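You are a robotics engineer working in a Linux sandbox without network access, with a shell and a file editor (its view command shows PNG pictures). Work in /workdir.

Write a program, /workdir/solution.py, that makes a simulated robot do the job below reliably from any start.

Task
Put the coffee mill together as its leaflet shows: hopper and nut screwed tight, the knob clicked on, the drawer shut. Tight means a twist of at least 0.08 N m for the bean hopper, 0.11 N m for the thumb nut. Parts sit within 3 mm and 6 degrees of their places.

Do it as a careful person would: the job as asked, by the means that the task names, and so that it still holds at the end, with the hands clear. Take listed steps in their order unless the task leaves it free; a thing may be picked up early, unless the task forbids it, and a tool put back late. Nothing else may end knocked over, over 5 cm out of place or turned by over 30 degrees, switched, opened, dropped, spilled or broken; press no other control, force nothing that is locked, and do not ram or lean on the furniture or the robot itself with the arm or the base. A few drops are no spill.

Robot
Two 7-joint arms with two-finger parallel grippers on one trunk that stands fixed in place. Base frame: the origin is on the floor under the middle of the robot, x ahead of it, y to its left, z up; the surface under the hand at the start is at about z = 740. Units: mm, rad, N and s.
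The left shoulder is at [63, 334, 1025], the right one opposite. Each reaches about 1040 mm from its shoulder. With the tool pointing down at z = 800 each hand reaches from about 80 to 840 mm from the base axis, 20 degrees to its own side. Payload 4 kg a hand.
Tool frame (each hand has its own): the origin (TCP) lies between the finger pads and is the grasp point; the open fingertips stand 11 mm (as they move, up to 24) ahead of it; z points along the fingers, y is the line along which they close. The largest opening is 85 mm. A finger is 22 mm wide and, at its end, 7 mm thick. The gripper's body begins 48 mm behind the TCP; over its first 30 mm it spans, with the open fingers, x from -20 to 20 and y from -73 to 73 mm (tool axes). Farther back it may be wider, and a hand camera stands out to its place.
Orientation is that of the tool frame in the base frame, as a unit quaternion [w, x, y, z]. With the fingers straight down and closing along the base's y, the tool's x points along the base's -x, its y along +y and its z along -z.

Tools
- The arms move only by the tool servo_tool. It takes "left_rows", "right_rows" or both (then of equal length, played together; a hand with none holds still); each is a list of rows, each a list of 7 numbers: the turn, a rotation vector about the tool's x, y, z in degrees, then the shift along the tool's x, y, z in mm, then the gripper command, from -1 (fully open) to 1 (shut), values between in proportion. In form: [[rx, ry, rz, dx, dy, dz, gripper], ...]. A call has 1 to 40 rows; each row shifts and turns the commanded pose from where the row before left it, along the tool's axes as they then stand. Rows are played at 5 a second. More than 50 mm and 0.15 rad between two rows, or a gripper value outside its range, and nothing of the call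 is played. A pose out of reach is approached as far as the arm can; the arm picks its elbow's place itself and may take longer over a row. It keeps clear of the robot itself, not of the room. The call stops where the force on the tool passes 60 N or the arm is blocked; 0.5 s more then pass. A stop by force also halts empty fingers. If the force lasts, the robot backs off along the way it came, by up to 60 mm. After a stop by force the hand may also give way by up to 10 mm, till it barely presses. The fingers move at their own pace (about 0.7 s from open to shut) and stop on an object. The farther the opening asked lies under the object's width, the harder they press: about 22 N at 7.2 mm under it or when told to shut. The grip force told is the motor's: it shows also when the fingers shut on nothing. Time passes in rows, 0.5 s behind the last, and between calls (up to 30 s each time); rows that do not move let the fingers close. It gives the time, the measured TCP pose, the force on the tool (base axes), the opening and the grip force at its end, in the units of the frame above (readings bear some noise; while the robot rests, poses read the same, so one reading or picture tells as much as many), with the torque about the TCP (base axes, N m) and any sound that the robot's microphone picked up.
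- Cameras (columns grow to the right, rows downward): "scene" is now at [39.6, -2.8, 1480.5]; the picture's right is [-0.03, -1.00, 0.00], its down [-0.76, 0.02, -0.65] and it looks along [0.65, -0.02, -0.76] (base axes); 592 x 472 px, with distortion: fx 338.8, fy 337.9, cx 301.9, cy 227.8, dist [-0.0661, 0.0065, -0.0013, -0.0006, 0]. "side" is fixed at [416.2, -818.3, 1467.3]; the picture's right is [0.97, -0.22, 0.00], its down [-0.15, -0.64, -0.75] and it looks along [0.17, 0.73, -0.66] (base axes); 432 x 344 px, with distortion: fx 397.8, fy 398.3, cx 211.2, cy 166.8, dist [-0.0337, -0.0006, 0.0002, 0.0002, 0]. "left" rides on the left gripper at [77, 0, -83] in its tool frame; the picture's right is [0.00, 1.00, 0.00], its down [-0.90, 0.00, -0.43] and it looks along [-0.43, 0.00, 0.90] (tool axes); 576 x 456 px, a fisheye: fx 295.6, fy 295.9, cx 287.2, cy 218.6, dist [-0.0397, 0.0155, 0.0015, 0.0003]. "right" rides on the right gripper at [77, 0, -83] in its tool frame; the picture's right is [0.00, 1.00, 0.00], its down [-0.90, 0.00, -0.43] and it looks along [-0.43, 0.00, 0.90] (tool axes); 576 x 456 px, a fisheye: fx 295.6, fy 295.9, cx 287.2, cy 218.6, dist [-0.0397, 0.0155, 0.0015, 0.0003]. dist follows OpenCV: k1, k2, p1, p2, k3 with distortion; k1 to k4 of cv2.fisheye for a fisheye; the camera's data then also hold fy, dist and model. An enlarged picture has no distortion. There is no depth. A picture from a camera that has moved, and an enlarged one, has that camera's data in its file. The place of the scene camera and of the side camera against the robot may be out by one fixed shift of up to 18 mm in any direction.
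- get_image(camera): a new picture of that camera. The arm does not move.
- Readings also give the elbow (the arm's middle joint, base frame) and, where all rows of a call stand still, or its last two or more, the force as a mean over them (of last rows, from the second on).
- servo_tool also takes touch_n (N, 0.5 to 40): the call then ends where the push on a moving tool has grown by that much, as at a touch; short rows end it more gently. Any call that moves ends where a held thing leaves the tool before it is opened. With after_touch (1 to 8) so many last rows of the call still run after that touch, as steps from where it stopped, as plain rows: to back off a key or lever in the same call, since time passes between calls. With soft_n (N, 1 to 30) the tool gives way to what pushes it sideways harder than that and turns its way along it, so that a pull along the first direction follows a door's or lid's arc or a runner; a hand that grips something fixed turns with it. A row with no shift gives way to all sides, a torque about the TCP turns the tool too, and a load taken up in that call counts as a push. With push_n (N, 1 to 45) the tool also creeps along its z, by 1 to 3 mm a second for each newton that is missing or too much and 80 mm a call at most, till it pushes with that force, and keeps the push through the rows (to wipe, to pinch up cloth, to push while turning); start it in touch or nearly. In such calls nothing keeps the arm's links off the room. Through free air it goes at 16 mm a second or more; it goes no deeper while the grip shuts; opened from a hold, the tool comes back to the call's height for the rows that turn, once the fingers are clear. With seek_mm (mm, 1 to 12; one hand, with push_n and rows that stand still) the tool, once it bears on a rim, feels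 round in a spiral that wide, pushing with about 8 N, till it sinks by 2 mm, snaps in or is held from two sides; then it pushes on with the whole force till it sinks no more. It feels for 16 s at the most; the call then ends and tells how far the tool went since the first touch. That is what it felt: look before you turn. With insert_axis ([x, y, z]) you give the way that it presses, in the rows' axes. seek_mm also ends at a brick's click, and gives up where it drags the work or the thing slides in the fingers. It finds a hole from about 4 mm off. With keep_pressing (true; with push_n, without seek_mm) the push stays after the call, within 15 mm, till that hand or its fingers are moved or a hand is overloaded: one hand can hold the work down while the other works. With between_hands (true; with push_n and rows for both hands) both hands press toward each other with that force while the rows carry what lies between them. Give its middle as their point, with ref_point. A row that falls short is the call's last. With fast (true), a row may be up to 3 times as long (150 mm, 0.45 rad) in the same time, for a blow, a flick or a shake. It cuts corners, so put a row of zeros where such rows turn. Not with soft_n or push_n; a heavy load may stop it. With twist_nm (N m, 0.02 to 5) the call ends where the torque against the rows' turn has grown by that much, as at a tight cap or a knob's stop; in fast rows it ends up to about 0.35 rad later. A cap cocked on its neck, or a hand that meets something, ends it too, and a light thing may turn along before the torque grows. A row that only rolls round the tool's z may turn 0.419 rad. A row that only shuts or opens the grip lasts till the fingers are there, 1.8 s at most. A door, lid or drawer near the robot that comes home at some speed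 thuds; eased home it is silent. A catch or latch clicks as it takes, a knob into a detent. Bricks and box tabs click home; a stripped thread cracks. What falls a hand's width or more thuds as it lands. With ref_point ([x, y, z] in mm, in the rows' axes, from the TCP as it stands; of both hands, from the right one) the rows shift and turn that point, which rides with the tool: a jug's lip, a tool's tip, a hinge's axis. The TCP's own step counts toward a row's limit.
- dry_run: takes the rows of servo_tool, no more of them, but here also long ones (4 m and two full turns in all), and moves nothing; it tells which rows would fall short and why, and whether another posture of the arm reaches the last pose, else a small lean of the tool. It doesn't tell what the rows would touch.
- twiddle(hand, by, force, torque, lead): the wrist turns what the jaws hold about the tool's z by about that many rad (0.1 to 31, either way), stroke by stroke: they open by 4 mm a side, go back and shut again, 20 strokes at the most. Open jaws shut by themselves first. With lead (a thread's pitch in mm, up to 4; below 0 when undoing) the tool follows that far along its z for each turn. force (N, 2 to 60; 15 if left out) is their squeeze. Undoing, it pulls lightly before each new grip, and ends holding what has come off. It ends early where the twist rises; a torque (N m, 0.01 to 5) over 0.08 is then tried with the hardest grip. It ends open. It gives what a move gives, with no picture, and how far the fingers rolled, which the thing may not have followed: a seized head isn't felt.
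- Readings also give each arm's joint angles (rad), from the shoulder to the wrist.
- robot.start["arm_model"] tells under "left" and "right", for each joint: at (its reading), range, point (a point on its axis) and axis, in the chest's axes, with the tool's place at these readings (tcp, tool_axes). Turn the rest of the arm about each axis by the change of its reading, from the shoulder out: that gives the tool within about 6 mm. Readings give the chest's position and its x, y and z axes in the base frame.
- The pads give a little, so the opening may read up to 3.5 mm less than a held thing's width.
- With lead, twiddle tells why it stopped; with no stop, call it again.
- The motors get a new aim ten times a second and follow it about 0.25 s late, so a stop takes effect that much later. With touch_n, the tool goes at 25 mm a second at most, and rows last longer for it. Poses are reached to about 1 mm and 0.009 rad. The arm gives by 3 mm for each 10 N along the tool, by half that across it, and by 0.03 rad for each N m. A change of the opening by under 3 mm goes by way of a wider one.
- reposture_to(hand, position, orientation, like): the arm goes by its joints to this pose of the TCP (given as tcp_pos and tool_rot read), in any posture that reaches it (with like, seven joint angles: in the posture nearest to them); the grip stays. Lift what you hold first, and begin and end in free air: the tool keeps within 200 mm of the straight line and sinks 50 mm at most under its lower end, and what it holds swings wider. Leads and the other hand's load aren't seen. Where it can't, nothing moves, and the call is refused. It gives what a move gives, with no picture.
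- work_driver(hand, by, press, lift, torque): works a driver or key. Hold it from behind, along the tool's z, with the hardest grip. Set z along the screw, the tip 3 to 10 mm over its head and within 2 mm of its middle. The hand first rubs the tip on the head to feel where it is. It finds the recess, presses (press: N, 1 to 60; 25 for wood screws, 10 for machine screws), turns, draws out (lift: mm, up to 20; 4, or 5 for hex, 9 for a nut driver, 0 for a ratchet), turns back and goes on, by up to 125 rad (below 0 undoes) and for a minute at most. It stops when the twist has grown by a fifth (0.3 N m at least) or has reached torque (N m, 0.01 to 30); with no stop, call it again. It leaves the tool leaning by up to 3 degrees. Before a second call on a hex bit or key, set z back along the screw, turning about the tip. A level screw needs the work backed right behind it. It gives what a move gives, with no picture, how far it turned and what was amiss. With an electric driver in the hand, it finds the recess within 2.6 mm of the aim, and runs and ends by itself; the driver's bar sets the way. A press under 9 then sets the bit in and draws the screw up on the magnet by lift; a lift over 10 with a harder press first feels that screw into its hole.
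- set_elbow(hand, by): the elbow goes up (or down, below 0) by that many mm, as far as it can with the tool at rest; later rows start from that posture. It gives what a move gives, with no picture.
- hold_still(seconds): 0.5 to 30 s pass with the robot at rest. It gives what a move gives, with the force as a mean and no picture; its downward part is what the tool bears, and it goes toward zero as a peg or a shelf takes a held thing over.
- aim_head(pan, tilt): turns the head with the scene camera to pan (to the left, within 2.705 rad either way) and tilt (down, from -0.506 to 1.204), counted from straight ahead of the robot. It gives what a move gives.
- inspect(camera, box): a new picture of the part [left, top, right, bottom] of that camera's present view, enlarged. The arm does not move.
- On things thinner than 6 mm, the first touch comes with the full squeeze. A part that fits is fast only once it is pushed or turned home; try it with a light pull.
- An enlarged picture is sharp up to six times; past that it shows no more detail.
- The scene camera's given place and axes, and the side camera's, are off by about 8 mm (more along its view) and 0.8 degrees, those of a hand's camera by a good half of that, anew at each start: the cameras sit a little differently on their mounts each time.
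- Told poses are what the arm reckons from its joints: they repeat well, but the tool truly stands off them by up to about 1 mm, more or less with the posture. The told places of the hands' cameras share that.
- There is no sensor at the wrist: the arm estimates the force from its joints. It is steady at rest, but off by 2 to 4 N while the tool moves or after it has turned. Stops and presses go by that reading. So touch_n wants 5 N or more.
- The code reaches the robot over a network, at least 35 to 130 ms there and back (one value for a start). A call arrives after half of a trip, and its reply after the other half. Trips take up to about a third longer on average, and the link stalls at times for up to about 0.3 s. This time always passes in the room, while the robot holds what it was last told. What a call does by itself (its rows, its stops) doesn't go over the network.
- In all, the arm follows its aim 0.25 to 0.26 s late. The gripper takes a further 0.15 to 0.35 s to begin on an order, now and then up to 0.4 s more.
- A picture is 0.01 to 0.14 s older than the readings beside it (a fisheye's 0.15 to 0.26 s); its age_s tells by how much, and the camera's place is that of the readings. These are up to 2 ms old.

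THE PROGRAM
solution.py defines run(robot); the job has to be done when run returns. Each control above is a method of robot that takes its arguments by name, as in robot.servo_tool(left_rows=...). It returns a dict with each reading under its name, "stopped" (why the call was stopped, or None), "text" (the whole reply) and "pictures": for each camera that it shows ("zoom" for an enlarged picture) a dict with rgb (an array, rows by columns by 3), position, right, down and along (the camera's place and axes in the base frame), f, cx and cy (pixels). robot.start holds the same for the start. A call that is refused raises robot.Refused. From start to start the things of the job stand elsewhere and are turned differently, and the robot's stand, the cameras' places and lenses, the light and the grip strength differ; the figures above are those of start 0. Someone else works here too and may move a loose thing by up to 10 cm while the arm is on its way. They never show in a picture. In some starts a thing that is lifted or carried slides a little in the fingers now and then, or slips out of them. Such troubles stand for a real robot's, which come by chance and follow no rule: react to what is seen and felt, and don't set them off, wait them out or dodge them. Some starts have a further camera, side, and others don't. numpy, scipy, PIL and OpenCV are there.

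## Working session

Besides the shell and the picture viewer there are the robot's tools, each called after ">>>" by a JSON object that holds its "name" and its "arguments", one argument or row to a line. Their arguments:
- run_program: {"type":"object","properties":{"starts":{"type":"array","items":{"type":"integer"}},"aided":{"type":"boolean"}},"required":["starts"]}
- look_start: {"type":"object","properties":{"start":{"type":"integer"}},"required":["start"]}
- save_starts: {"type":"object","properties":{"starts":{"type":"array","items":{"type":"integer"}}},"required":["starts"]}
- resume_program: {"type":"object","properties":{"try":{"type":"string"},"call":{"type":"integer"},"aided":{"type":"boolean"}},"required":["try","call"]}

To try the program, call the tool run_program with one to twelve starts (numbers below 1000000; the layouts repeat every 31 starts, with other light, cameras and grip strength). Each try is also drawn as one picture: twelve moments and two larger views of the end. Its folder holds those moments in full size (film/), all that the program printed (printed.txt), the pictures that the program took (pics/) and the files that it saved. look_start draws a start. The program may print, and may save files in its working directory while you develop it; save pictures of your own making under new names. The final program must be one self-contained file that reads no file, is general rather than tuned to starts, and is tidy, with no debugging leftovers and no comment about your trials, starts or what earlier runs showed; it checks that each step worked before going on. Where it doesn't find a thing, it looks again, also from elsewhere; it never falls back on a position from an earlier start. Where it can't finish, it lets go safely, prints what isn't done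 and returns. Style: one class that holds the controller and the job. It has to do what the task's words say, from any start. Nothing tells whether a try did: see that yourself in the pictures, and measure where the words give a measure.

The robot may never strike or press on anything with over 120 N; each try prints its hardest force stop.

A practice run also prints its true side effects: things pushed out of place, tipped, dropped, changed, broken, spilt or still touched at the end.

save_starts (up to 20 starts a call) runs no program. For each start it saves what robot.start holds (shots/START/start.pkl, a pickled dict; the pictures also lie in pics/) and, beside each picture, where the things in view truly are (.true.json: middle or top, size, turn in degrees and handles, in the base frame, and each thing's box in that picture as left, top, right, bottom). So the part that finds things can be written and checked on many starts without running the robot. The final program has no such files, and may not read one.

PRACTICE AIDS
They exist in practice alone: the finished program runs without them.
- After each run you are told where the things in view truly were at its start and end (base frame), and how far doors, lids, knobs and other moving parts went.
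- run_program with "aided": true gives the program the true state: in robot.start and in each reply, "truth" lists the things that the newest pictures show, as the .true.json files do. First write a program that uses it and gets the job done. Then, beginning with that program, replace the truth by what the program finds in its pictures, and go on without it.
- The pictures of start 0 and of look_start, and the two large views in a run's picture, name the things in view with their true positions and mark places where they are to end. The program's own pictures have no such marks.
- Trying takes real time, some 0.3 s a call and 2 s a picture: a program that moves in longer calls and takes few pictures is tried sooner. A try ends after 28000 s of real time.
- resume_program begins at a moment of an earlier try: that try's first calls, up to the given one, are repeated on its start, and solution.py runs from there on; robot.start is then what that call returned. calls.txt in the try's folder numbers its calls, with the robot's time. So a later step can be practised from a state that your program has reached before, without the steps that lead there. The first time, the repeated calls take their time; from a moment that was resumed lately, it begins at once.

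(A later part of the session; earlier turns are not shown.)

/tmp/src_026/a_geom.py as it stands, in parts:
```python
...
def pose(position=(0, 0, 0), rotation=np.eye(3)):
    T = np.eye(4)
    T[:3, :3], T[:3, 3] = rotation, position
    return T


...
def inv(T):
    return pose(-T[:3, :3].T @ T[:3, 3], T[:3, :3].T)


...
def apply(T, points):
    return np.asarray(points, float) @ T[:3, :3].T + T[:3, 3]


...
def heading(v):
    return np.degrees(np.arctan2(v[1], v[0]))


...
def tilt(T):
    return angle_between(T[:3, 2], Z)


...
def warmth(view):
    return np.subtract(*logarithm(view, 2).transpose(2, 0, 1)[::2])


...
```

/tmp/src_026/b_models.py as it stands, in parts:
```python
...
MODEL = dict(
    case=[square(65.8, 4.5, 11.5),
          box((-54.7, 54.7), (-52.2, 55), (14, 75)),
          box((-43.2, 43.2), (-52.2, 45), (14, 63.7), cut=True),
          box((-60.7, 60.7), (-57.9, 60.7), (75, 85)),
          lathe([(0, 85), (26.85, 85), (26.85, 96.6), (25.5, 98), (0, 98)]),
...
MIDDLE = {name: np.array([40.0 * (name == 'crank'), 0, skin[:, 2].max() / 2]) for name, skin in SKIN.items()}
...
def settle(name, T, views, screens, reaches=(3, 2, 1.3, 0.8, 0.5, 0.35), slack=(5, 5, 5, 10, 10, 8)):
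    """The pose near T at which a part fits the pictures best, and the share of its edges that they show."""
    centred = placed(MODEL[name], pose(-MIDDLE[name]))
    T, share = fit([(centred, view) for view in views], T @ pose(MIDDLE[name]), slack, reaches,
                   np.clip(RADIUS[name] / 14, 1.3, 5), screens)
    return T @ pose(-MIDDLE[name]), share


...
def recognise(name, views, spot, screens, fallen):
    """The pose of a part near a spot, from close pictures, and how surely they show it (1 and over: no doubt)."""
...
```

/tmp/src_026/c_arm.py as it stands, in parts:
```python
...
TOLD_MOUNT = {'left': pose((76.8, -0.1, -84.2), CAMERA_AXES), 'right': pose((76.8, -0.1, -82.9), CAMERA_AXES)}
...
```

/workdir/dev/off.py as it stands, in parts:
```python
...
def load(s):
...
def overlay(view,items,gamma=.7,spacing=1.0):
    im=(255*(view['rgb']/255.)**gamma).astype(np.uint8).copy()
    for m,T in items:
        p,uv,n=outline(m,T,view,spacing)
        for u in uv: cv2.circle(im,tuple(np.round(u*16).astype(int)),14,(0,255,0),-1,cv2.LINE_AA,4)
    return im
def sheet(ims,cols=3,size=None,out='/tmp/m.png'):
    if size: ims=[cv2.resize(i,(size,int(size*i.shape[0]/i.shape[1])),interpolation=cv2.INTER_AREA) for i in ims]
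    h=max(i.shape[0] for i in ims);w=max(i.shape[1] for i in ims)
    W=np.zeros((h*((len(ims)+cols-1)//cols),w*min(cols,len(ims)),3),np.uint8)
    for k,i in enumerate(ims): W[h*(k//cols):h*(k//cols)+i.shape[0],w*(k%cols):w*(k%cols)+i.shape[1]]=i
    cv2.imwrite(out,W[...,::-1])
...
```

>>> {"name": "run_program", "arguments": {
  "starts": [54,55,60,62,66,69,70,71,75,76,78,80],
  "aided": false
}}

```text
start 54: the program ran to its end; ended at 1353 s after 599 calls; force stops 0; side effects: none; picture: runs/027_start54/film.png
truly, at the start (base frame, mm): mill case middle [711.0, -31.0, 789.0], turned -83.0 degrees; grounds drawer middle [530.0, 29.0, 769.0], turned -36.0 degrees; burr ring middle [776.0, 270.0, 760.0], turned -96.0 degrees; burr spindle middle [592.0, 139.0, 808.0], turned -91.0 degrees; bearing bush middle [624.0, -227.0, 760.0], turned 25.0 degrees; grind setter middle [682.0, -279.0, 761.0], turned -90.0 degrees; crank middle [702.0, 110.0, 761.0], turned 42.0 degrees; bean hopper middle [485.0, 197.0, 773.0], turned -152.0 degrees; thumb nut middle [530.0, -386.0, 749.0], turned -47.0 degrees; crank knob middle [477.0, -122.0, 760.0], turned -125.0 degrees; parts board middle [673.0, 207.0, 751.0], turned -91.0 degrees
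truly, at the end (base frame, mm): mill case middle [362.0, -1.0, 789.0], turned -91.0 degrees; grounds drawer middle [342.0, 0.0, 780.0], turned -91.0 degrees; burr ring middle [362.0, 0.0, 837.0], turned -139.0 degrees; burr spindle middle [362.0, -1.0, 879.0], turned 177.0 degrees; bearing bush middle [362.0, -1.0, 891.0], turned 53.0 degrees; grind setter middle [362.0, -1.0, 907.0], turned -90.0 degrees; crank middle [363.0, -41.0, 925.0], turned -89.0 degrees; bean hopper middle [362.0, -1.0, 859.0], turned -12.0 degrees; thumb nut middle [362.0, -1.0, 938.0], turned -160.0 degrees; crank knob middle [364.0, -81.0, 940.0], turned -140.0 degrees
The coffee mill is put together.

start 55: the program ran to its end; ended at 1481 s after 613 calls; force stops 0; side effects: none; picture: runs/027_start55/film.png
truly, at the start (base frame, mm): mill case middle [653.0, -17.0, 789.0], turned -92.0 degrees; grounds drawer middle [657.0, 136.0, 774.0], turned -171.0 degrees; burr ring middle [656.0, 374.0, 752.0], turned -110.0 degrees; burr spindle middle [561.0, 125.0, 808.0], turned -88.0 degrees; bearing bush middle [519.0, -201.0, 760.0], turned -121.0 degrees; grind setter middle [626.0, -256.0, 761.0], turned -89.0 degrees; crank middle [460.0, -23.0, 753.0], turned 148.0 degrees; bean hopper middle [488.0, 215.0, 780.0], turned 165.0 degrees; thumb nut middle [555.0, -371.0, 754.0], turned -175.0 degrees; crank knob middle [744.0, -379.0, 755.0], turned -161.0 degrees; parts board middle [635.0, -236.0, 751.0], turned -89.0 degrees; parts board middle [638.0, 198.0, 751.0], turned -88.0 degrees; coffee mill leaflet middle [872.0, -255.0, 873.0], turned -89.0 degrees
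truly, at the end (base frame, mm): mill case middle [382.0, -141.0, 789.0], turned -115.0 degrees; grounds drawer middle [364.0, -133.0, 780.0], turned -115.0 degrees; burr ring middle [382.0, -141.0, 837.0], turned -135.0 degrees; burr spindle middle [382.0, -141.0, 880.0], turned 142.0 degrees; bearing bush middle [382.0, -141.0, 891.0], turned -99.0 degrees; grind setter middle [382.0, -141.0, 907.0], turned 156.0 degrees; crank middle [365.0, -178.0, 925.0], turned -114.0 degrees; bean hopper middle [382.0, -141.0, 859.0], turned 9.0 degrees; thumb nut middle [382.0, -141.0, 938.0], turned -131.0 degrees; crank knob middle [349.0, -214.0, 940.0], turned -109.0 degrees; parts board middle [635.0, -236.0, 751.0], turned -89.0 degrees; parts board middle [638.0, 198.0, 751.0], turned -88.0 degrees
The coffee mill is put together.

start 60: the program ran to its end; ended at 1633 s after 727 calls; force stops 0; side effects: none; picture: runs/027_start60/film.png
truly, at the start (base frame, mm): mill case middle [642.0, -75.0, 789.0], turned -82.0 degrees; grounds drawer middle [749.0, 88.0, 774.0], turned 85.0 degrees; burr ring middle [399.0, 157.0, 752.0], turned -100.0 degrees; burr spindle middle [564.0, 106.0, 808.0], turned -91.0 degrees; bearing bush middle [421.0, -209.0, 752.0], turned 140.0 degrees; grind setter middle [629.0, -315.0, 761.0], turned -90.0 degrees; crank middle [638.0, -225.0, 761.0], turned 126.0 degrees; bean hopper middle [433.0, 58.0, 773.0], turned -78.0 degrees; thumb nut middle [430.0, -129.0, 749.0], turned 159.0 degrees; crank knob middle [658.0, -396.0, 768.0], turned 101.0 degrees; parts board middle [645.0, 175.0, 751.0], turned -91.0 degrees; parts board middle [639.0, -295.0, 751.0], turned -90.0 degrees; coffee mill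 leaflet middle [875.0, -320.0, 873.0], turned -90.0 degrees
truly, at the end (base frame, mm): mill case middle [376.0, -70.0, 789.0], turned -105.0 degrees; grounds drawer middle [357.0, -64.0, 780.0], turned -105.0 degrees; burr ring middle [376.0, -69.0, 837.0], turned -116.0 degrees; burr spindle middle [376.0, -69.0, 880.0], turned 65.0 degrees; bearing bush middle [376.0, -69.0, 891.0], turned 138.0 degrees; grind setter middle [376.0, -69.0, 907.0], turned -100.0 degrees; crank middle [367.0, -108.0, 925.0], turned -103.0 degrees; bean hopper middle [376.0, -70.0, 859.0], turned 109.0 degrees; thumb nut middle [376.0, -69.0, 938.0], turned 140.0 degrees; crank knob middle [358.0, -147.0, 940.0], turned 13.0 degrees; parts board middle [639.0, -295.0, 751.0], turned -90.0 degrees; parts board middle [645.0, 175.0, 751.0], turned -91.0 degrees
fit the drawer: the drawer did not go into the case
fit the drawer: the drawer did not go into the case
fit the drawer: the drawer did not go into the case
The coffee mill is put together.

start 62: the program ran to its end; ended at 1512 s after 648 calls; force stops 0; side effects: none; picture: runs/027_start62/film.png
truly, at the start (base frame, mm): mill case middle [672.0, -70.0, 789.0], turned 176.0 degrees; grounds drawer middle [491.0, 247.0, 772.0], turned -37.0 degrees; burr ring middle [818.0, -31.0, 752.0], turned 158.0 degrees; burr spindle middle [557.0, 119.0, 808.0], turned -100.0 degrees; bearing bush middle [469.0, -69.0, 752.0], turned -161.0 degrees; grind setter middle [634.0, -326.0, 761.0], turned -90.0 degrees; crank middle [698.0, -371.0, 766.0], turned -116.0 degrees; bean hopper middle [796.0, 290.0, 778.0], turned 60.0 degrees; thumb nut middle [368.0, -304.0, 749.0], turned -176.0 degrees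; crank knob middle [654.0, -268.0, 768.0], turned 8.0 degrees; parts board middle [644.0, -306.0, 751.0], turned -90.0 degrees; parts board middle [648.0, 174.0, 751.0], turned -100.0 degrees
truly, at the end (base frame, mm): mill case middle [403.0, 59.0, 789.0], turned -90.0 degrees; grounds drawer middle [383.0, 59.0, 780.0], turned -90.0 degrees; burr ring middle [403.0, 60.0, 837.0], turned 157.0 degrees; burr spindle middle [403.0, 60.0, 879.0], turned 84.0 degrees; bearing bush middle [403.0, 60.0, 891.0], turned 178.0 degrees; grind setter middle [403.0, 60.0, 907.0], turned 178.0 degrees; crank middle [402.0, 20.0, 925.0], turned -91.0 degrees; bean hopper middle [403.0, 59.0, 859.0], turned 153.0 degrees; thumb nut middle [403.0, 60.0, 938.0], turned -98.0 degrees; crank knob middle [402.0, -20.0, 940.0], turned -67.0 degrees; parts board middle [644.0, -306.0, 751.0], turned -90.0 degrees
fit the case: the right hand did not get where it was sent
The coffee mill is put together.

start 66: the program ran to its end; ended at 1517 s after 656 calls; force stops 0; side effects: none; picture: runs/027_start66/film.png
truly, at the start (base frame, mm): mill case middle [646.0, -69.0, 789.0], turned -97.0 degrees; grounds drawer middle [803.0, 127.0, 774.0], turned 20.0 degrees; burr ring middle [598.0, 287.0, 760.0], turned 90.0 degrees; burr spindle middle [600.0, 96.0, 808.0], turned -81.0 degrees; bearing bush middle [480.0, 54.0, 752.0], turned 75.0 degrees; grind setter middle [629.0, -315.0, 761.0], turned -90.0 degrees; crank middle [660.0, -406.0, 761.0], turned 161.0 degrees; bean hopper middle [712.0, 337.0, 778.0], turned -108.0 degrees; thumb nut middle [451.0, -291.0, 749.0], turned -118.0 degrees; crank knob middle [690.0, -179.0, 768.0], turned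 109.0 degrees; parts board middle [668.0, 177.0, 751.0], turned -81.0 degrees; parts board middle [639.0, -295.0, 751.0], turned -90.0 degrees; coffee mill leaflet middle [875.0, -320.0, 873.0], turned -90.0 degrees
truly, at the end (base frame, mm): mill case middle [422.0, -79.0, 789.0], turned -91.0 degrees; grounds drawer middle [402.0, -80.0, 780.0], turned -91.0 degrees; burr ring middle [423.0, -78.0, 837.0], turned 44.0 degrees; burr spindle middle [423.0, -78.0, 880.0], turned -106.0 degrees; bearing bush middle [423.0, -78.0, 891.0], turned 73.0 degrees; grind setter middle [423.0, -78.0, 907.0], turned -1.0 degrees; crank middle [421.0, -118.0, 925.0], turned -92.0 degrees; bean hopper middle [422.0, -79.0, 859.0], turned -14.0 degrees; thumb nut middle [423.0, -78.0, 938.0], turned -33.0 degrees; crank knob middle [420.0, -158.0, 940.0], turned -177.0 degrees; parts board middle [639.0, -295.0, 751.0], turned -90.0 degrees
fit the nut: the nut is no longer where it was
The coffee mill is put together.

start 69: the program ran to its end; ended at 2269 s after 906 calls; force stops 0; side effects: none; picture: runs/027_start69/film.png
truly, at the start (base frame, mm): mill case middle [703.0, 44.0, 789.0], turned -92.0 degrees; grounds drawer middle [682.0, 292.0, 774.0], turned 13.0 degrees; burr ring middle [437.0, 277.0, 752.0], turned 52.0 degrees; burr spindle middle [609.0, 185.0, 808.0], turned -90.0 degrees; bearing bush middle [473.0, -184.0, 752.0], turned 128.0 degrees; grind setter middle [684.0, -221.0, 761.0], turned -89.0 degrees; crank middle [743.0, -162.0, 768.0], turned 108.0 degrees; bean hopper middle [831.0, 374.0, 778.0], turned 108.0 degrees; thumb nut middle [577.0, -180.0, 757.0], turned -54.0 degrees; crank knob middle [655.0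, -383.0, 761.0], turned 160.0 degrees; parts board middle [693.0, -201.0, 751.0], turned -89.0 degrees; parts board middle [689.0, 255.0, 751.0], turned -90.0 degrees
truly, at the end (base frame, mm): mill case middle [422.0, 1.0, 789.0], turned -90.0 degrees; grounds drawer middle [402.0, 1.0, 780.0], turned -90.0 degrees; burr ring middle [422.0, 1.0, 837.0], turned 18.0 degrees; burr spindle middle [422.0, 1.0, 879.0], turned 177.0 degrees; bearing bush middle [422.0, 1.0, 891.0], turned 160.0 degrees; grind setter middle [422.0, 1.0, 907.0], turned 180.0 degrees; crank middle [423.0, -39.0, 925.0], turned -89.0 degrees; bean hopper middle [422.0, 1.0, 859.0], turned 169.0 degrees; thumb nut middle [422.0, 1.0, 938.0], turned 95.0 degrees; crank knob middle [424.0, -79.0, 940.0], turned 135.0 degrees
fit the ring: the ring slipped out of the fingers
fit the spindle: the spindle has slid and hangs by its thread
fit the knob: the right hand did not get where it was sent
fit the knob: the right hand did not get where it was sent
fit the knob: the right hand did not get where it was sent
fit the knob: the right hand did not get where it was sent
The coffee mill is put together.

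start 70: the program ran to its end; ended at 1749 s after 846 calls; force stops 0; side effects: none; picture: runs/027_start70/film.png
truly, at the start (base frame, mm): mill case middle [659.0, -70.0, 789.0], turned -90.0 degrees; grounds drawer middle [462.0, -30.0, 766.0], turned -112.0 degrees; burr ring middle [523.0, 245.0, 760.0], turned 53.0 degrees; burr spindle middle [584.0, 91.0, 808.0], turned -85.0 degrees; bearing bush middle [661.0, -376.0, 760.0], turned -46.0 degrees; grind setter middle [616.0, -307.0, 761.0], turned -95.0 degrees; crank middle [482.0, -167.0, 753.0], turned 62.0 degrees; bean hopper middle [707.0, 148.0, 781.0], turned -176.0 degrees; thumb nut middle [497.0, -423.0, 753.0], turned -9.0 degrees; crank knob middle [645.0, -240.0, 768.0], turned -79.0 degrees; parts board middle [627.0, -288.0, 751.0], turned -95.0 degrees; parts board middle [658.0, 167.0, 751.0], turned -85.0 degrees
truly, at the end (base frame, mm): mill case middle [381.0, 141.0, 789.0], turned -65.0 degrees; grounds drawer middle [363.0, 132.0, 780.0], turned -65.0 degrees; burr ring middle [380.0, 141.0, 837.0], turned 33.0 degrees; burr spindle middle [380.0, 141.0, 879.0], turned -110.0 degrees; bearing bush middle [661.0, -376.0, 760.0], turned -46.0 degrees; grind setter middle [616.0, -307.0, 761.0], turned -95.0 degrees; crank middle [482.0, -167.0, 753.0], turned 62.0 degrees; bean hopper middle [707.0, 148.0, 781.0], turned -176.0 degrees; thumb nut middle [497.0, -423.0, 753.0], turned -9.0 degrees; crank knob middle [645.0, -240.0, 768.0], turned -79.0 degrees; parts board middle [627.0, -288.0, 751.0], turned -95.0 degrees
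fit the hopper: the hopper was not found
fit the hopper: the hopper was not found
fit the hopper: the hopper was not found
fit the hopper: the hopper was not found
fit the hopper: the hopper was not found
fit the hopper: the hopper was not found
fit the hopper: the hopper was not found
fit the hopper: the hopper was not found
Not done: fit the hopper; fit the bush; fit the setter; fit the crank; fit the nut; fit the knob; set the crank as the leaflet shows it; check that the drawer is shut

start 71: the program ran to its end; ended at 1675 s after 708 calls; force stops 0; side effects: none; picture: runs/027_start71/film.png
truly, at the start (base frame, mm): mill case middle [618.0, -10.0, 789.0], turned -90.0 degrees; grounds drawer middle [764.0, 165.0, 774.0], turned -71.0 degrees; burr ring middle [600.0, 320.0, 760.0], turned -167.0 degrees; burr spindle middle [598.0, 159.0, 808.0], turned -82.0 degrees; bearing bush middle [451.0, -6.0, 752.0], turned 60.0 degrees; grind setter middle [629.0, -265.0, 761.0], turned -90.0 degrees; crank middle [466.0, -172.0, 752.0], turned 95.0 degrees; bean hopper middle [448.0, 115.0, 773.0], turned -74.0 degrees; thumb nut middle [453.0, -311.0, 749.0], turned 82.0 degrees; crank knob middle [734.0, -289.0, 768.0], turned 136.0 degrees; parts board middle [668.0, 239.0, 751.0], turned -82.0 degrees; parts board middle [639.0, -245.0, 751.0], turned -90.0 degrees; coffee mill leaflet middle [875.0, -270.0, 873.0], turned -90.0 degrees
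truly, at the end (base frame, mm): mill case middle [363.0, -20.0, 789.0], turned -90.0 degrees; grounds drawer middle [343.0, -21.0, 780.0], turned -90.0 degrees; burr ring middle [363.0, -20.0, 837.0], turned 153.0 degrees; burr spindle middle [363.0, -20.0, 880.0], turned 79.0 degrees; bearing bush middle [363.0, -20.0, 891.0], turned 46.0 degrees; grind setter middle [363.0, -20.0, 907.0], turned -176.0 degrees; crank middle [364.0, -60.0, 925.0], turned -89.0 degrees; bean hopper middle [363.0, -20.0, 859.0], turned 109.0 degrees; thumb nut middle [363.0, -20.0, 938.0], turned 45.0 degrees; crank knob middle [364.0, -100.0, 940.0], turned 13.0 degrees; parts board middle [639.0, -245.0, 751.0], turned -90.0 degrees
fit the drawer: the drawer slipped out of the fingers
fit the bush: the fingers met something beside the bush
fit the crank: the crank slipped out of the fingers
The coffee mill is put together.

start 75: the program ran to its end; ended at 1619 s after 707 calls; force stops 0; side effects: none; picture: runs/027_start75/film.png
truly, at the start (base frame, mm): mill case middle [496.0, 134.0, 789.0], turned -89.0 degrees; grounds drawer middle [808.0, 378.0, 771.0], turned 100.0 degrees; burr ring middle [770.0, 183.0, 752.0], turned 113.0 degrees; burr spindle middle [563.0, 316.0, 808.0], turned -89.0 degrees; bearing bush middle [622.0, 149.0, 752.0], turned 151.0 degrees; grind setter middle [622.0, -122.0, 761.0], turned -94.0 degrees; crank middle [697.0, -21.0, 768.0], turned -81.0 degrees; bean hopper middle [591.0, 488.0, 781.0], turned -50.0 degrees; thumb nut middle [704.0, -198.0, 757.0], turned 125.0 degrees; crank knob middle [511.0, -91.0, 768.0], turned -58.0 degrees; parts board middle [632.0, -102.0, 751.0], turned -94.0 degrees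; coffee mill leaflet middle [867.0, -144.0, 873.0], turned -94.0 degrees; parts board middle [642.0, 388.0, 751.0], turned -89.0 degrees
truly, at the end (base frame, mm): mill case middle [425.0, 60.0, 789.0], turned -90.0 degrees; grounds drawer middle [405.0, 60.0, 780.0], turned -90.0 degrees; burr ring middle [425.0, 61.0, 837.0], turned 98.0 degrees; burr spindle middle [425.0, 61.0, 880.0], turned 166.0 degrees; bearing bush middle [425.0, 61.0, 891.0], turned 168.0 degrees; grind setter middle [425.0, 61.0, 907.0], turned -90.0 degrees; crank middle [425.0, 21.0, 925.0], turned -90.0 degrees; bean hopper middle [425.0, 60.0, 859.0], turned 123.0 degrees; thumb nut middle [425.0, 61.0, 938.0], turned 166.0 degrees; crank knob middle [426.0, -19.0, 940.0], turned -103.0 degrees; parts board middle [642.0, 388.0, 751.0], turned -89.0 degrees
fit the bush: the bush slipped out of the fingers
fit the nut: the nut is no longer where it was
The coffee mill is put together.

start 76: the program ran to its end; ended at 1694 s after 727 calls; force stops 0; side effects: none; picture: runs/027_start76/film.png
truly, at the start (base frame, mm): mill case middle [534.0, 27.0, 789.0], turned -99.0 degrees; grounds drawer middle [741.0, 213.0, 774.0], turned -63.0 degrees; burr ring middle [568.0, 311.0, 760.0], turned -6.0 degrees; burr spindle middle [628.0, 187.0, 808.0], turned -83.0 degrees; bearing bush middle [478.0, -251.0, 752.0], turned 75.0 degrees; grind setter middle [658.0, -233.0, 761.0], turned -87.0 degrees; crank middle [682.0, -141.0, 761.0], turned 19.0 degrees; bean hopper middle [723.0, 409.0, 779.0], turned 126.0 degrees; thumb nut middle [775.0, -277.0, 757.0], turned 35.0 degrees; crank knob middle [601.0, -260.0, 768.0], turned 43.0 degrees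; parts board middle [666.0, -212.0, 751.0], turned -87.0 degrees
truly, at the end (base frame, mm): mill case middle [421.0, 1.0, 789.0], turned -90.0 degrees; grounds drawer middle [401.0, 0.0, 780.0], turned -90.0 degrees; burr ring middle [421.0, 1.0, 837.0], turned -50.0 degrees; burr spindle middle [421.0, 1.0, 880.0], turned 79.0 degrees; bearing bush middle [421.0, 1.0, 891.0], turned -49.0 degrees; grind setter middle [421.0, 1.0, 907.0], turned -177.0 degrees; crank middle [422.0, -39.0, 925.0], turned -88.0 degrees; bean hopper middle [421.0, 1.0, 859.0], turned -71.0 degrees; thumb nut middle [421.0, 1.0, 938.0], turned 32.0 degrees; crank knob middle [423.0, -79.0, 940.0], turned -60.0 degrees
fit the case: the case slipped out of the fingers
fit the case: the case slipped out of the fingers
fit the crank: the crank slipped out of the fingers
The coffee mill is put together.

start 78: the program ran to its end; ended at 1506 s after 642 calls; force stops 0; side effects: none; picture: runs/027_start78/film.png
truly, at the start (base frame, mm): mill case middle [709.0, 76.0, 789.0], turned -99.0 degrees; grounds drawer middle [728.0, 242.0, 774.0], turned 173.0 degrees; burr ring middle [779.0, 341.0, 760.0], turned -106.0 degrees; burr spindle middle [562.0, 288.0, 808.0], turned -104.0 degrees; bearing bush middle [587.0, 10.0, 752.0], turned -33.0 degrees; grind setter middle [686.0, -175.0, 761.0], turned -89.0 degrees; crank middle [556.0, 116.0, 753.0], turned 72.0 degrees; bean hopper middle [814.0, 479.0, 773.0], turned -39.0 degrees; thumb nut middle [635.0, -287.0, 755.0], turned 160.0 degrees; crank knob middle [718.0, -116.0, 768.0], turned 170.0 degrees; parts board middle [657.0, 336.0, 751.0], turned -104.0 degrees
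truly, at the end (base frame, mm): mill case middle [422.0, -40.0, 789.0], turned -90.0 degrees; grounds drawer middle [402.0, -40.0, 780.0], turned -90.0 degrees; burr ring middle [422.0, -40.0, 837.0], turned -151.0 degrees; burr spindle middle [422.0, -41.0, 879.0], turned 178.0 degrees; bearing bush middle [422.0, -41.0, 891.0], turned -51.0 degrees; grind setter middle [422.0, -41.0, 907.0], turned -90.0 degrees; crank middle [423.0, -80.0, 925.0], turned -89.0 degrees; bean hopper middle [422.0, -40.0, 859.0], turned 109.0 degrees; thumb nut middle [422.0, -41.0, 938.0], turned 75.0 degrees; crank knob middle [424.0, -121.0, 940.0], turned 141.0 degrees; parts board middle [657.0, 336.0, 751.0], turned -104.0 degrees
fit the case: the case is no longer where it was
The coffee mill is put together.

start 80: the program ran to its end; ended at 1593 s after 675 calls; force stops 0; side effects: none; picture: runs/027_start80/film.png
truly, at the start (base frame, mm): mill case middle [713.0, -18.0, 789.0], turned -89.0 degrees; grounds drawer middle [691.0, 159.0, 774.0], turned -175.0 degrees; burr ring middle [551.0, -31.0, 752.0], turned 18.0 degrees; burr spindle middle [608.0, 169.0, 808.0], turned -90.0 degrees; bearing bush middle [544.0, -382.0, 752.0], turned 41.0 degrees; grind setter middle [679.0, -265.0, 761.0], turned -90.0 degrees; crank middle [732.0, -139.0, 761.0], turned 35.0 degrees; bean hopper middle [852.0, 156.0, 778.0], turned -91.0 degrees; thumb nut middle [541.0, 40.0, 749.0], turned -28.0 degrees; crank knob middle [746.0, -411.0, 760.0], turned 154.0 degrees; parts board middle [689.0, -245.0, 751.0], turned -90.0 degrees
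truly, at the end (base frame, mm): mill case middle [406.0, -2.0, 789.0], turned -88.0 degrees; grounds drawer middle [386.0, -2.0, 780.0], turned -88.0 degrees; burr ring middle [406.0, -2.0, 837.0], turned 32.0 degrees; burr spindle middle [406.0, -1.0, 880.0], turned 81.0 degrees; bearing bush middle [406.0, -2.0, 891.0], turned 85.0 degrees; grind setter middle [406.0, -1.0, 907.0], turned -176.0 degrees; crank middle [408.0, -41.0, 925.0], turned -87.0 degrees; bean hopper middle [406.0, -2.0, 859.0], turned -7.0 degrees; thumb nut middle [406.0, -1.0, 938.0], turned -63.0 degrees; crank knob middle [410.0, -81.0, 940.0], turned 65.0 degrees
fit the drawer: the drawer did not go into the case
fit the crank: the crank is no longer where it was
The coffee mill is put together.
```

```bash
cd /workdir; export OMP_NUM_THREADS=1 OPENBLAS_NUM_THREADS=1; grep -n inspect runs/027_start70/calls.txt | awk '{print $1}' | cut -d: -f2 | tr '\n' ' '; echo; python3 - <<'E'
import json,glob,os,numpy as np
for f in sorted(glob.glob('runs/027_start70/pics/*_zoom.json')):
    d=json.load(open(f));p=np.array(d['position']);a=np.array(d['along'])
    n=int(os.path.basename(f)[:3])
    if 190<n<360: print(n,p,(p+a*(p[2]-775)/-a[2]).round(),d['f'])
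E
```

```text
15 16 19 20 23 26 30 31 34 35 38 41 44 46 48 51 53 55 58 60 62 64 66 68 70 72 75 77 84 87 93 95 98 101 103 106 110 112 115 117 120 122 129 132 140 142 144 146 148 150 157 159 161 163 165 168 171 173 175 177 179 181 183 185 187 189 191 198 202 203 209 211 213 215 217 219 221 223 225 227 234 238 239 245 247 249 251 253 255 257 259 261 263 265 268 270 272 275 278 280 282 285 287 289 291 293 295 298 300 302 304 306 308 311 313 316 318 320 323 325 327 330 333 335 337 339 341 343 346 348 350 353 355 357 359 361 363 365 368 370 372 374 376 378 381 383 386 388 390 393 395 397 400 403 405 407 409 411 413 416 418 420 423 426 428 438 441 443 445 447 449 451 454 456 458 460 462 464 467 469 471 473 475 477 479 481 483 486 488 490 492 494 496 499 501 503 506 508 510 512 514 516 518 521 523 525 527 529 531 534 536 538 540 542 544 546 548 550 553 555 557 559 561 563 566 568 570 572 575 577 587 590 592 594 597 599 601 604 606 608 610 612 614 617 619 622 624 626 628 630 632 634 637 639 641 643 645 647 650 652 654 657 659 661 663 665 667 669 672 674 676 678 680 682 685 687 689 691 693 695 697 699 701 704 706 708 710 712 714 717 719 721 723 725 727 729 731 733 735 738 740 742 745 747 749 751 753 755 758 760 763 765 767 770 772 774 777 780 782 784 786 788 790 793 795 797 800 802 804 806 808 810 812 815 817 819 821 823 825 828 830 832 834 836 838 840 842 844 
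192 [426.4 106.9 921. ] [224. 108. 775.] 614.4
194 [591.2 242.5 904.8] [515. 242. 775.] 1228.2
197 [473.7 335.9 882.1] [528. 241. 775.] 1225.8
201 [469.1 156.4 883.4] [524. 252. 775.] 1227.0
203 [ 361.5  113.2 1030.2] [419. 214. 775.] 614.4
205 [504.  208.5 984.1] [253.  63. 775.] 614.4
208 [ 412.7  157.4 1030.9] [314. 100. 775.] 615.6
210 [241.9 145.3 983.3] [529. 145. 775.] 615.6
212 [ 375.2   51.9 1155.9] [286.  84. 775.] 442.5
214 [ 445.1  140.9 1155.4] [353. 161. 775.] 441.5
216 [ 376.1  228.4 1154.4] [281. 242. 775.] 439.5
219 [ 420.2  141.7 1025.6] [308. 142. 775.] 618.5
221 [245.3 146.4 978.1] [528. 146. 775.] 614.4
223 [600.7 226.5 908.1] [536. 242. 775.] 1626.6
231 [599.3 226.9 892.6] [543. 240. 775.] 1221.1
235 [445.1  98.2 968.7] [363. 150. 775.] 1213.0
236 [445.1  98.2 968.6] [363. 150. 775.] 530.5
242 [425.8 111.3 970.7] [295. 186. 775.] 782.0
244 [306.9 100.5 952.5] [507. 216. 775.] 788.2
247 [ 557.4   78.2 1000.3] [645. 129. 775.] 620.7
249 [648.4 194.1 959.5] [521. -25. 775.] 617.3
251 [526.  198.8 957.9] [653. -21. 775.] 618.5
253 [ 383.7  175.5 1030.3] [383.  62. 775.] 618.5
255 [308.   20.  984.6] [451. 271. 775.] 618.5
258 [351.8  95.8 960.1] [405. 190. 775.] 1218.8
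260 [468.1 139.9 942.7] [298. 140. 775.] 1228.2
262 [659.1  99.1 985.5] [559.  86. 775.] 751.2
269 [659.4  98.6 970. ] [568.  88. 775.] 824.9
273 [ 450.8  116.4 1058.1] [327. 161. 775.] 830.7
274 [ 450.8  116.4 1058.2] [327. 161. 775.] 767.9
281 [ 452.4   97.6 1035.1] [152. 269. 775.] 807.1
283 [ 383.2  225.1 1035.2] [ 383. -117.  775.] 802.0
285 [709.3 173.5 948.6] [708.  96. 775.] 607.1
287 [650.6  56.3 914.1] [748. 225. 775.] 617.3
289 [599.8 151.3 915. ] [793. 151. 775.] 613.2
292 [ 646.6   60.1 1154.4] [554.  81. 775.] 441.5
294 [ 665.9  249.4 1155.1] [571. 256. 775.] 441.5
296 [ 780.2  232.9 1154.7] [686. 240. 775.] 438.5
298 [ 708.5   72.8 1149.4] [685.  75. 775.] 447.5
300 [734.6 145.9 946.7] [656. 147. 775.] 613.2
302 [658.  241.8 911.8] [753.  78. 775.] 613.2
305 [612.6  88.5 907.4] [668. 120. 775.] 618.5
308 [612.3  88.8 906.4] [667. 120. 775.] 613.2
310 [658.4 242.7 912.8] [753.  77. 775.] 616.2
313 [732.4 157.5 946.7] [666. 120. 775.] 614.4
316 [832.1 -59.7 967.2] [869. -60. 775.] 613.2
318 [8.094e+02 6.000e-01 9.397e+02] [877. -38. 775.] 607.1
320 [791.5 -60.6 940.5] [872. -61. 775.] 621.9
324 [ 428.4  418.  1155.4] [334. 407. 775.] 441.5
326 [ 467.6  228.2 1155.6] [373. 240. 775.] 444.4
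328 [ 462.9  121.5 1155.4] [370. 144. 775.] 443.4
330 [ 758.5   69.6 1155.9] [665.  83. 775.] 442.5
332 [ 721.4  228.2 1155.2] [628. 235. 775.] 444.5
334 [ 724.7  379.6 1155.7] [629. 378. 775.] 443.4
337 [ 453.7 -366.2 1169. ] [ 354. -362.  775.] 441.5
339 [ 436.8 -243.  1168.6] [ 339. -254.  775.] 438.5
341 [ 424.2  -57.8 1169.5] [332. -88. 775.] 445.6
343 [ 744.2 -117.9 1168.5] [ 646. -133.  775.] 441.5
345 [ 750.4 -299.4 1169.1] [ 652. -300.  775.] 441.5
347 [ 696.5 -438.9 1170.1] [ 599. -432.  775.] 442.5
351 [735.  147.5 949.2] [657. 146. 775.] 623.1
353 [658.2 242.1 912.8] [753.  78. 775.] 613.2
356 [612.5  89.7 907.6] [668. 122. 775.] 614.4
358 [612.4  89.7 907.4] [668. 122. 775.] 614.4
```

View /workdir/runs/027_start70/film.png

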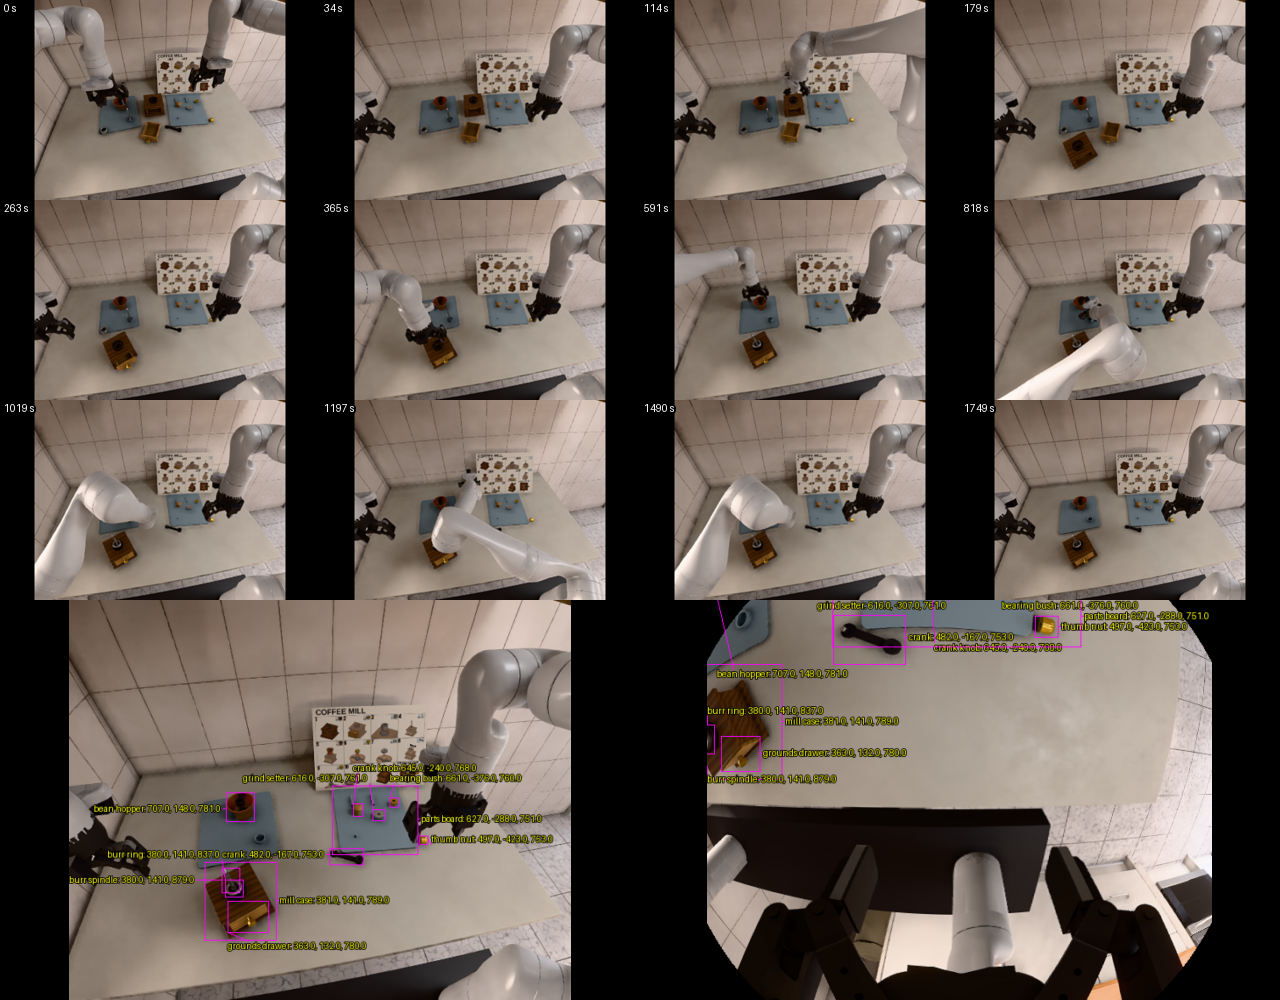

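View /workdir/runs/027_start69/film.png

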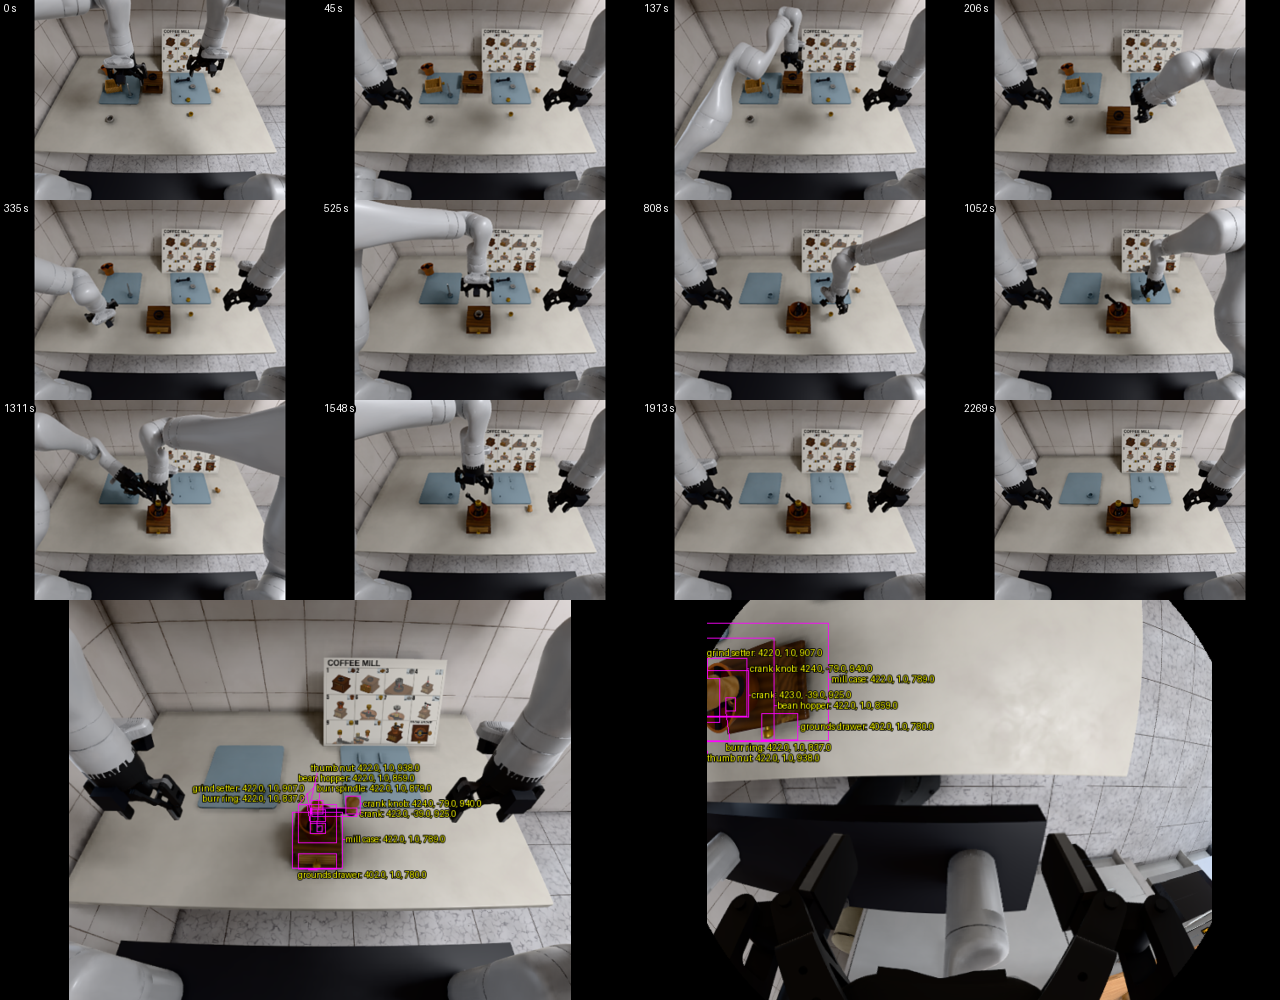

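```bash
cd /workdir; export OMP_NUM_THREADS=1 OPENBLAS_NUM_THREADS=1; cat > /tmp/h70.py <<'E'
exec(open('/workdir/dev/off.py').read())
def V(run,ns,hand='left'):
    out=[]
    for n in ns:
        d=json.load(open(f'runs/{run}/pics/{n:03d}_zoom.json')); rgb=cv2.imread(f'runs/{run}/pics/{n:03d}_zoom.png')[...,::-1].copy()
        axes=Rotation.from_matrix(np.c_[d['right'],d['down'],d['along']]).as_matrix(); eye=pose(d['position'],axes)
        out.append(dict(rgb=rgb,f=d['f'],centre=np.array([d['cx'],d['cy']]),cache={},tool=eye@inv(TOLD_MOUNT[hand]),eye=eye,screens=[],neutral=0.0))
    return out
if __name__=='__main__':
    W=V('027_start70',(324,326,328,330,332,334)); neutral=np.median([warmth(v)[20:440:12,::12] for v in W]);print(neutral)
    ims=[]
    for ns in ((285,287,289),(300,302,305),(308,310,313)):
        vs=[dict(v,neutral=neutral) for v in V('027_start70',ns)]
        T,s=recognise('hopper',vs,np.array([707,148,781.]),[],False); print(ns,round(s,2),apply(T,MIDDLE['hopper']),tilt(T),heading(T[:3,0]),[round(settle('hopper',T,[v],[],(1.3,.8,.5,.35))[1],2) for v in vs])
        ims+=[overlay(v,[(MODEL['hopper'],T)],gamma=1,spacing=4) for v in vs]
    sheet(ims[:6],3,500)
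E
python3 /tmp/h70.py; sed -n '/^def warmth/,$p' src/a_geom.py
```

```text
0.17623496
(285, 287, 289) 0.48 [709.97 151.   781.47] 1.202370117156669 2.3298511501154895 [0.18, 0.32, 0.31]
(300, 302, 305) 0.53 [706.39 144.89 776.87] 4.464968290898987 4.253221878934987 [0.33, 0.21, 0.25]
(308, 310, 313) 0.52 [708.64 145.   777.34] 6.018538984045428 6.98608779371066 [0.23, 0.27, 0.3]
def warmth(view):
    return np.subtract(*logarithm(view, 2).transpose(2, 0, 1)[::2])


@layer
def tint(view, colour):
    """How well each pixel agrees with a colour, from 0 to 1, judged against the table's."""
    warm, light = warmth(view) - float(view['neutral']), logarithm(view, 2).mean(2)
    yellow, blue = np.clip((warm - 0.2) / 0.25, 0, 1), np.clip((-warm - 0.08) / 0.12, 0, 1)
    if colour == 'black':
        return np.clip((np.median(light) - light - 0.3 - 0.5 * blue) / 0.5, 0, 1) * (1 - yellow)
    if colour == 'steel':
        size = int(view['f'] / (view['eye'][2, 3] - TABLE) * 6) * 2 + 1
        contrast = cv2.morphologyEx(logarithm(view, 2), cv2.MORPH_GRADIENT, np.ones((size, size), np.uint8)).max(2)
        return np.clip((contrast - 0.1) / 0.2, 0, 1) * (1 - yellow)
    return yellow if colour == 'warm' else blue


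def free(view):
    """A layer that is 1 where the picture is open to the search, 0 at its border and where something known is."""
    if 'free' not in view:
        view['free'] = np.pad(np.full(np.array(view['rgb'].shape[:2]) - 4, FIXED_POINT, np.int16), 2)
    return view['free']


def cover(view, points):
    outer = cv2.convexHull(np.clip(pixels(view, points), -3000, 3000).astype(np.int32))
    cv2.fillConvexPoly(free(view), outer, 0)
    cv2.polylines(free(view), [outer], True, 0, 5)


def edge_merits(model, T, views, shifts, tolerance, spacing, screens=()):
    """How well the model's edges match the pictures' when it is moved from T by each of the shifts."""
    total, count, most = np.zeros(len(shifts)), np.zeros(len(shifts)), 25
    for view in views:
        p, uv, normal = outline(model, T, view, spacing, screens)
        if len(p):
            spread = tolerance * view['f'] / apply(inv(view['eye']), p.mean(0))[2]
            field = edge_field(view, np.exp(round(np.log(spread) * 3) / 3))
            doubled = np.c_[normal[:, 0] ** 2 - normal[:, 1] ** 2, 2 * normal[:, 0] * normal[:, 1]]
            uv = shifted_pixels(view, p, shifts)
            shown = sample(free(view), uv)
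            found = (sample(field, uv) * shown[..., None]).reshape(len(shifts), -1)
            total += found @ doubled.astype(np.float32).ravel()
            count, most = count + shown.sum(1), max(most, len(p))
    return total / np.maximum(count, most)


def matches(model, poses, views, shifts, tolerance, spacing, screens=()):
    """Each of these poses moved by the shift that suits it best; those that match the pictures best come first."""
    merits = np.array([edge_merits(model, T, views, shifts, tolerance, spacing, screens) for T in poses])
    return [pose(shifts[merits[i].argmax()]) @ poses[i] for i in np.argsort(-merits.max(1))]


def colour_merits(points, colour, views, shifts):
    """What share of these points, moved by each of the shifts, the pictures show in that colour."""
    total, count = np.zeros(len(shifts)), np.zeros(len(shifts))
    for view in views:
        uv = shifted_pixels(view, points, shifts)
        shown = sample(free(view), uv)
        total, count = total + (sample(tint(view, colour), uv) * shown).sum(1), count + shown.sum(1)
    return total / np.maximum(count, len(points))


def grid(step, *reaches):
    axes = [np.arange(-int(r / step), int(r / step) + 1) * float(step) for r in reaches]
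    return np.stack(np.meshgrid(*axes, indexing='ij'), -1).reshape(-1, len(reaches))


IN_PLACE = np.zeros((1, 3))
```

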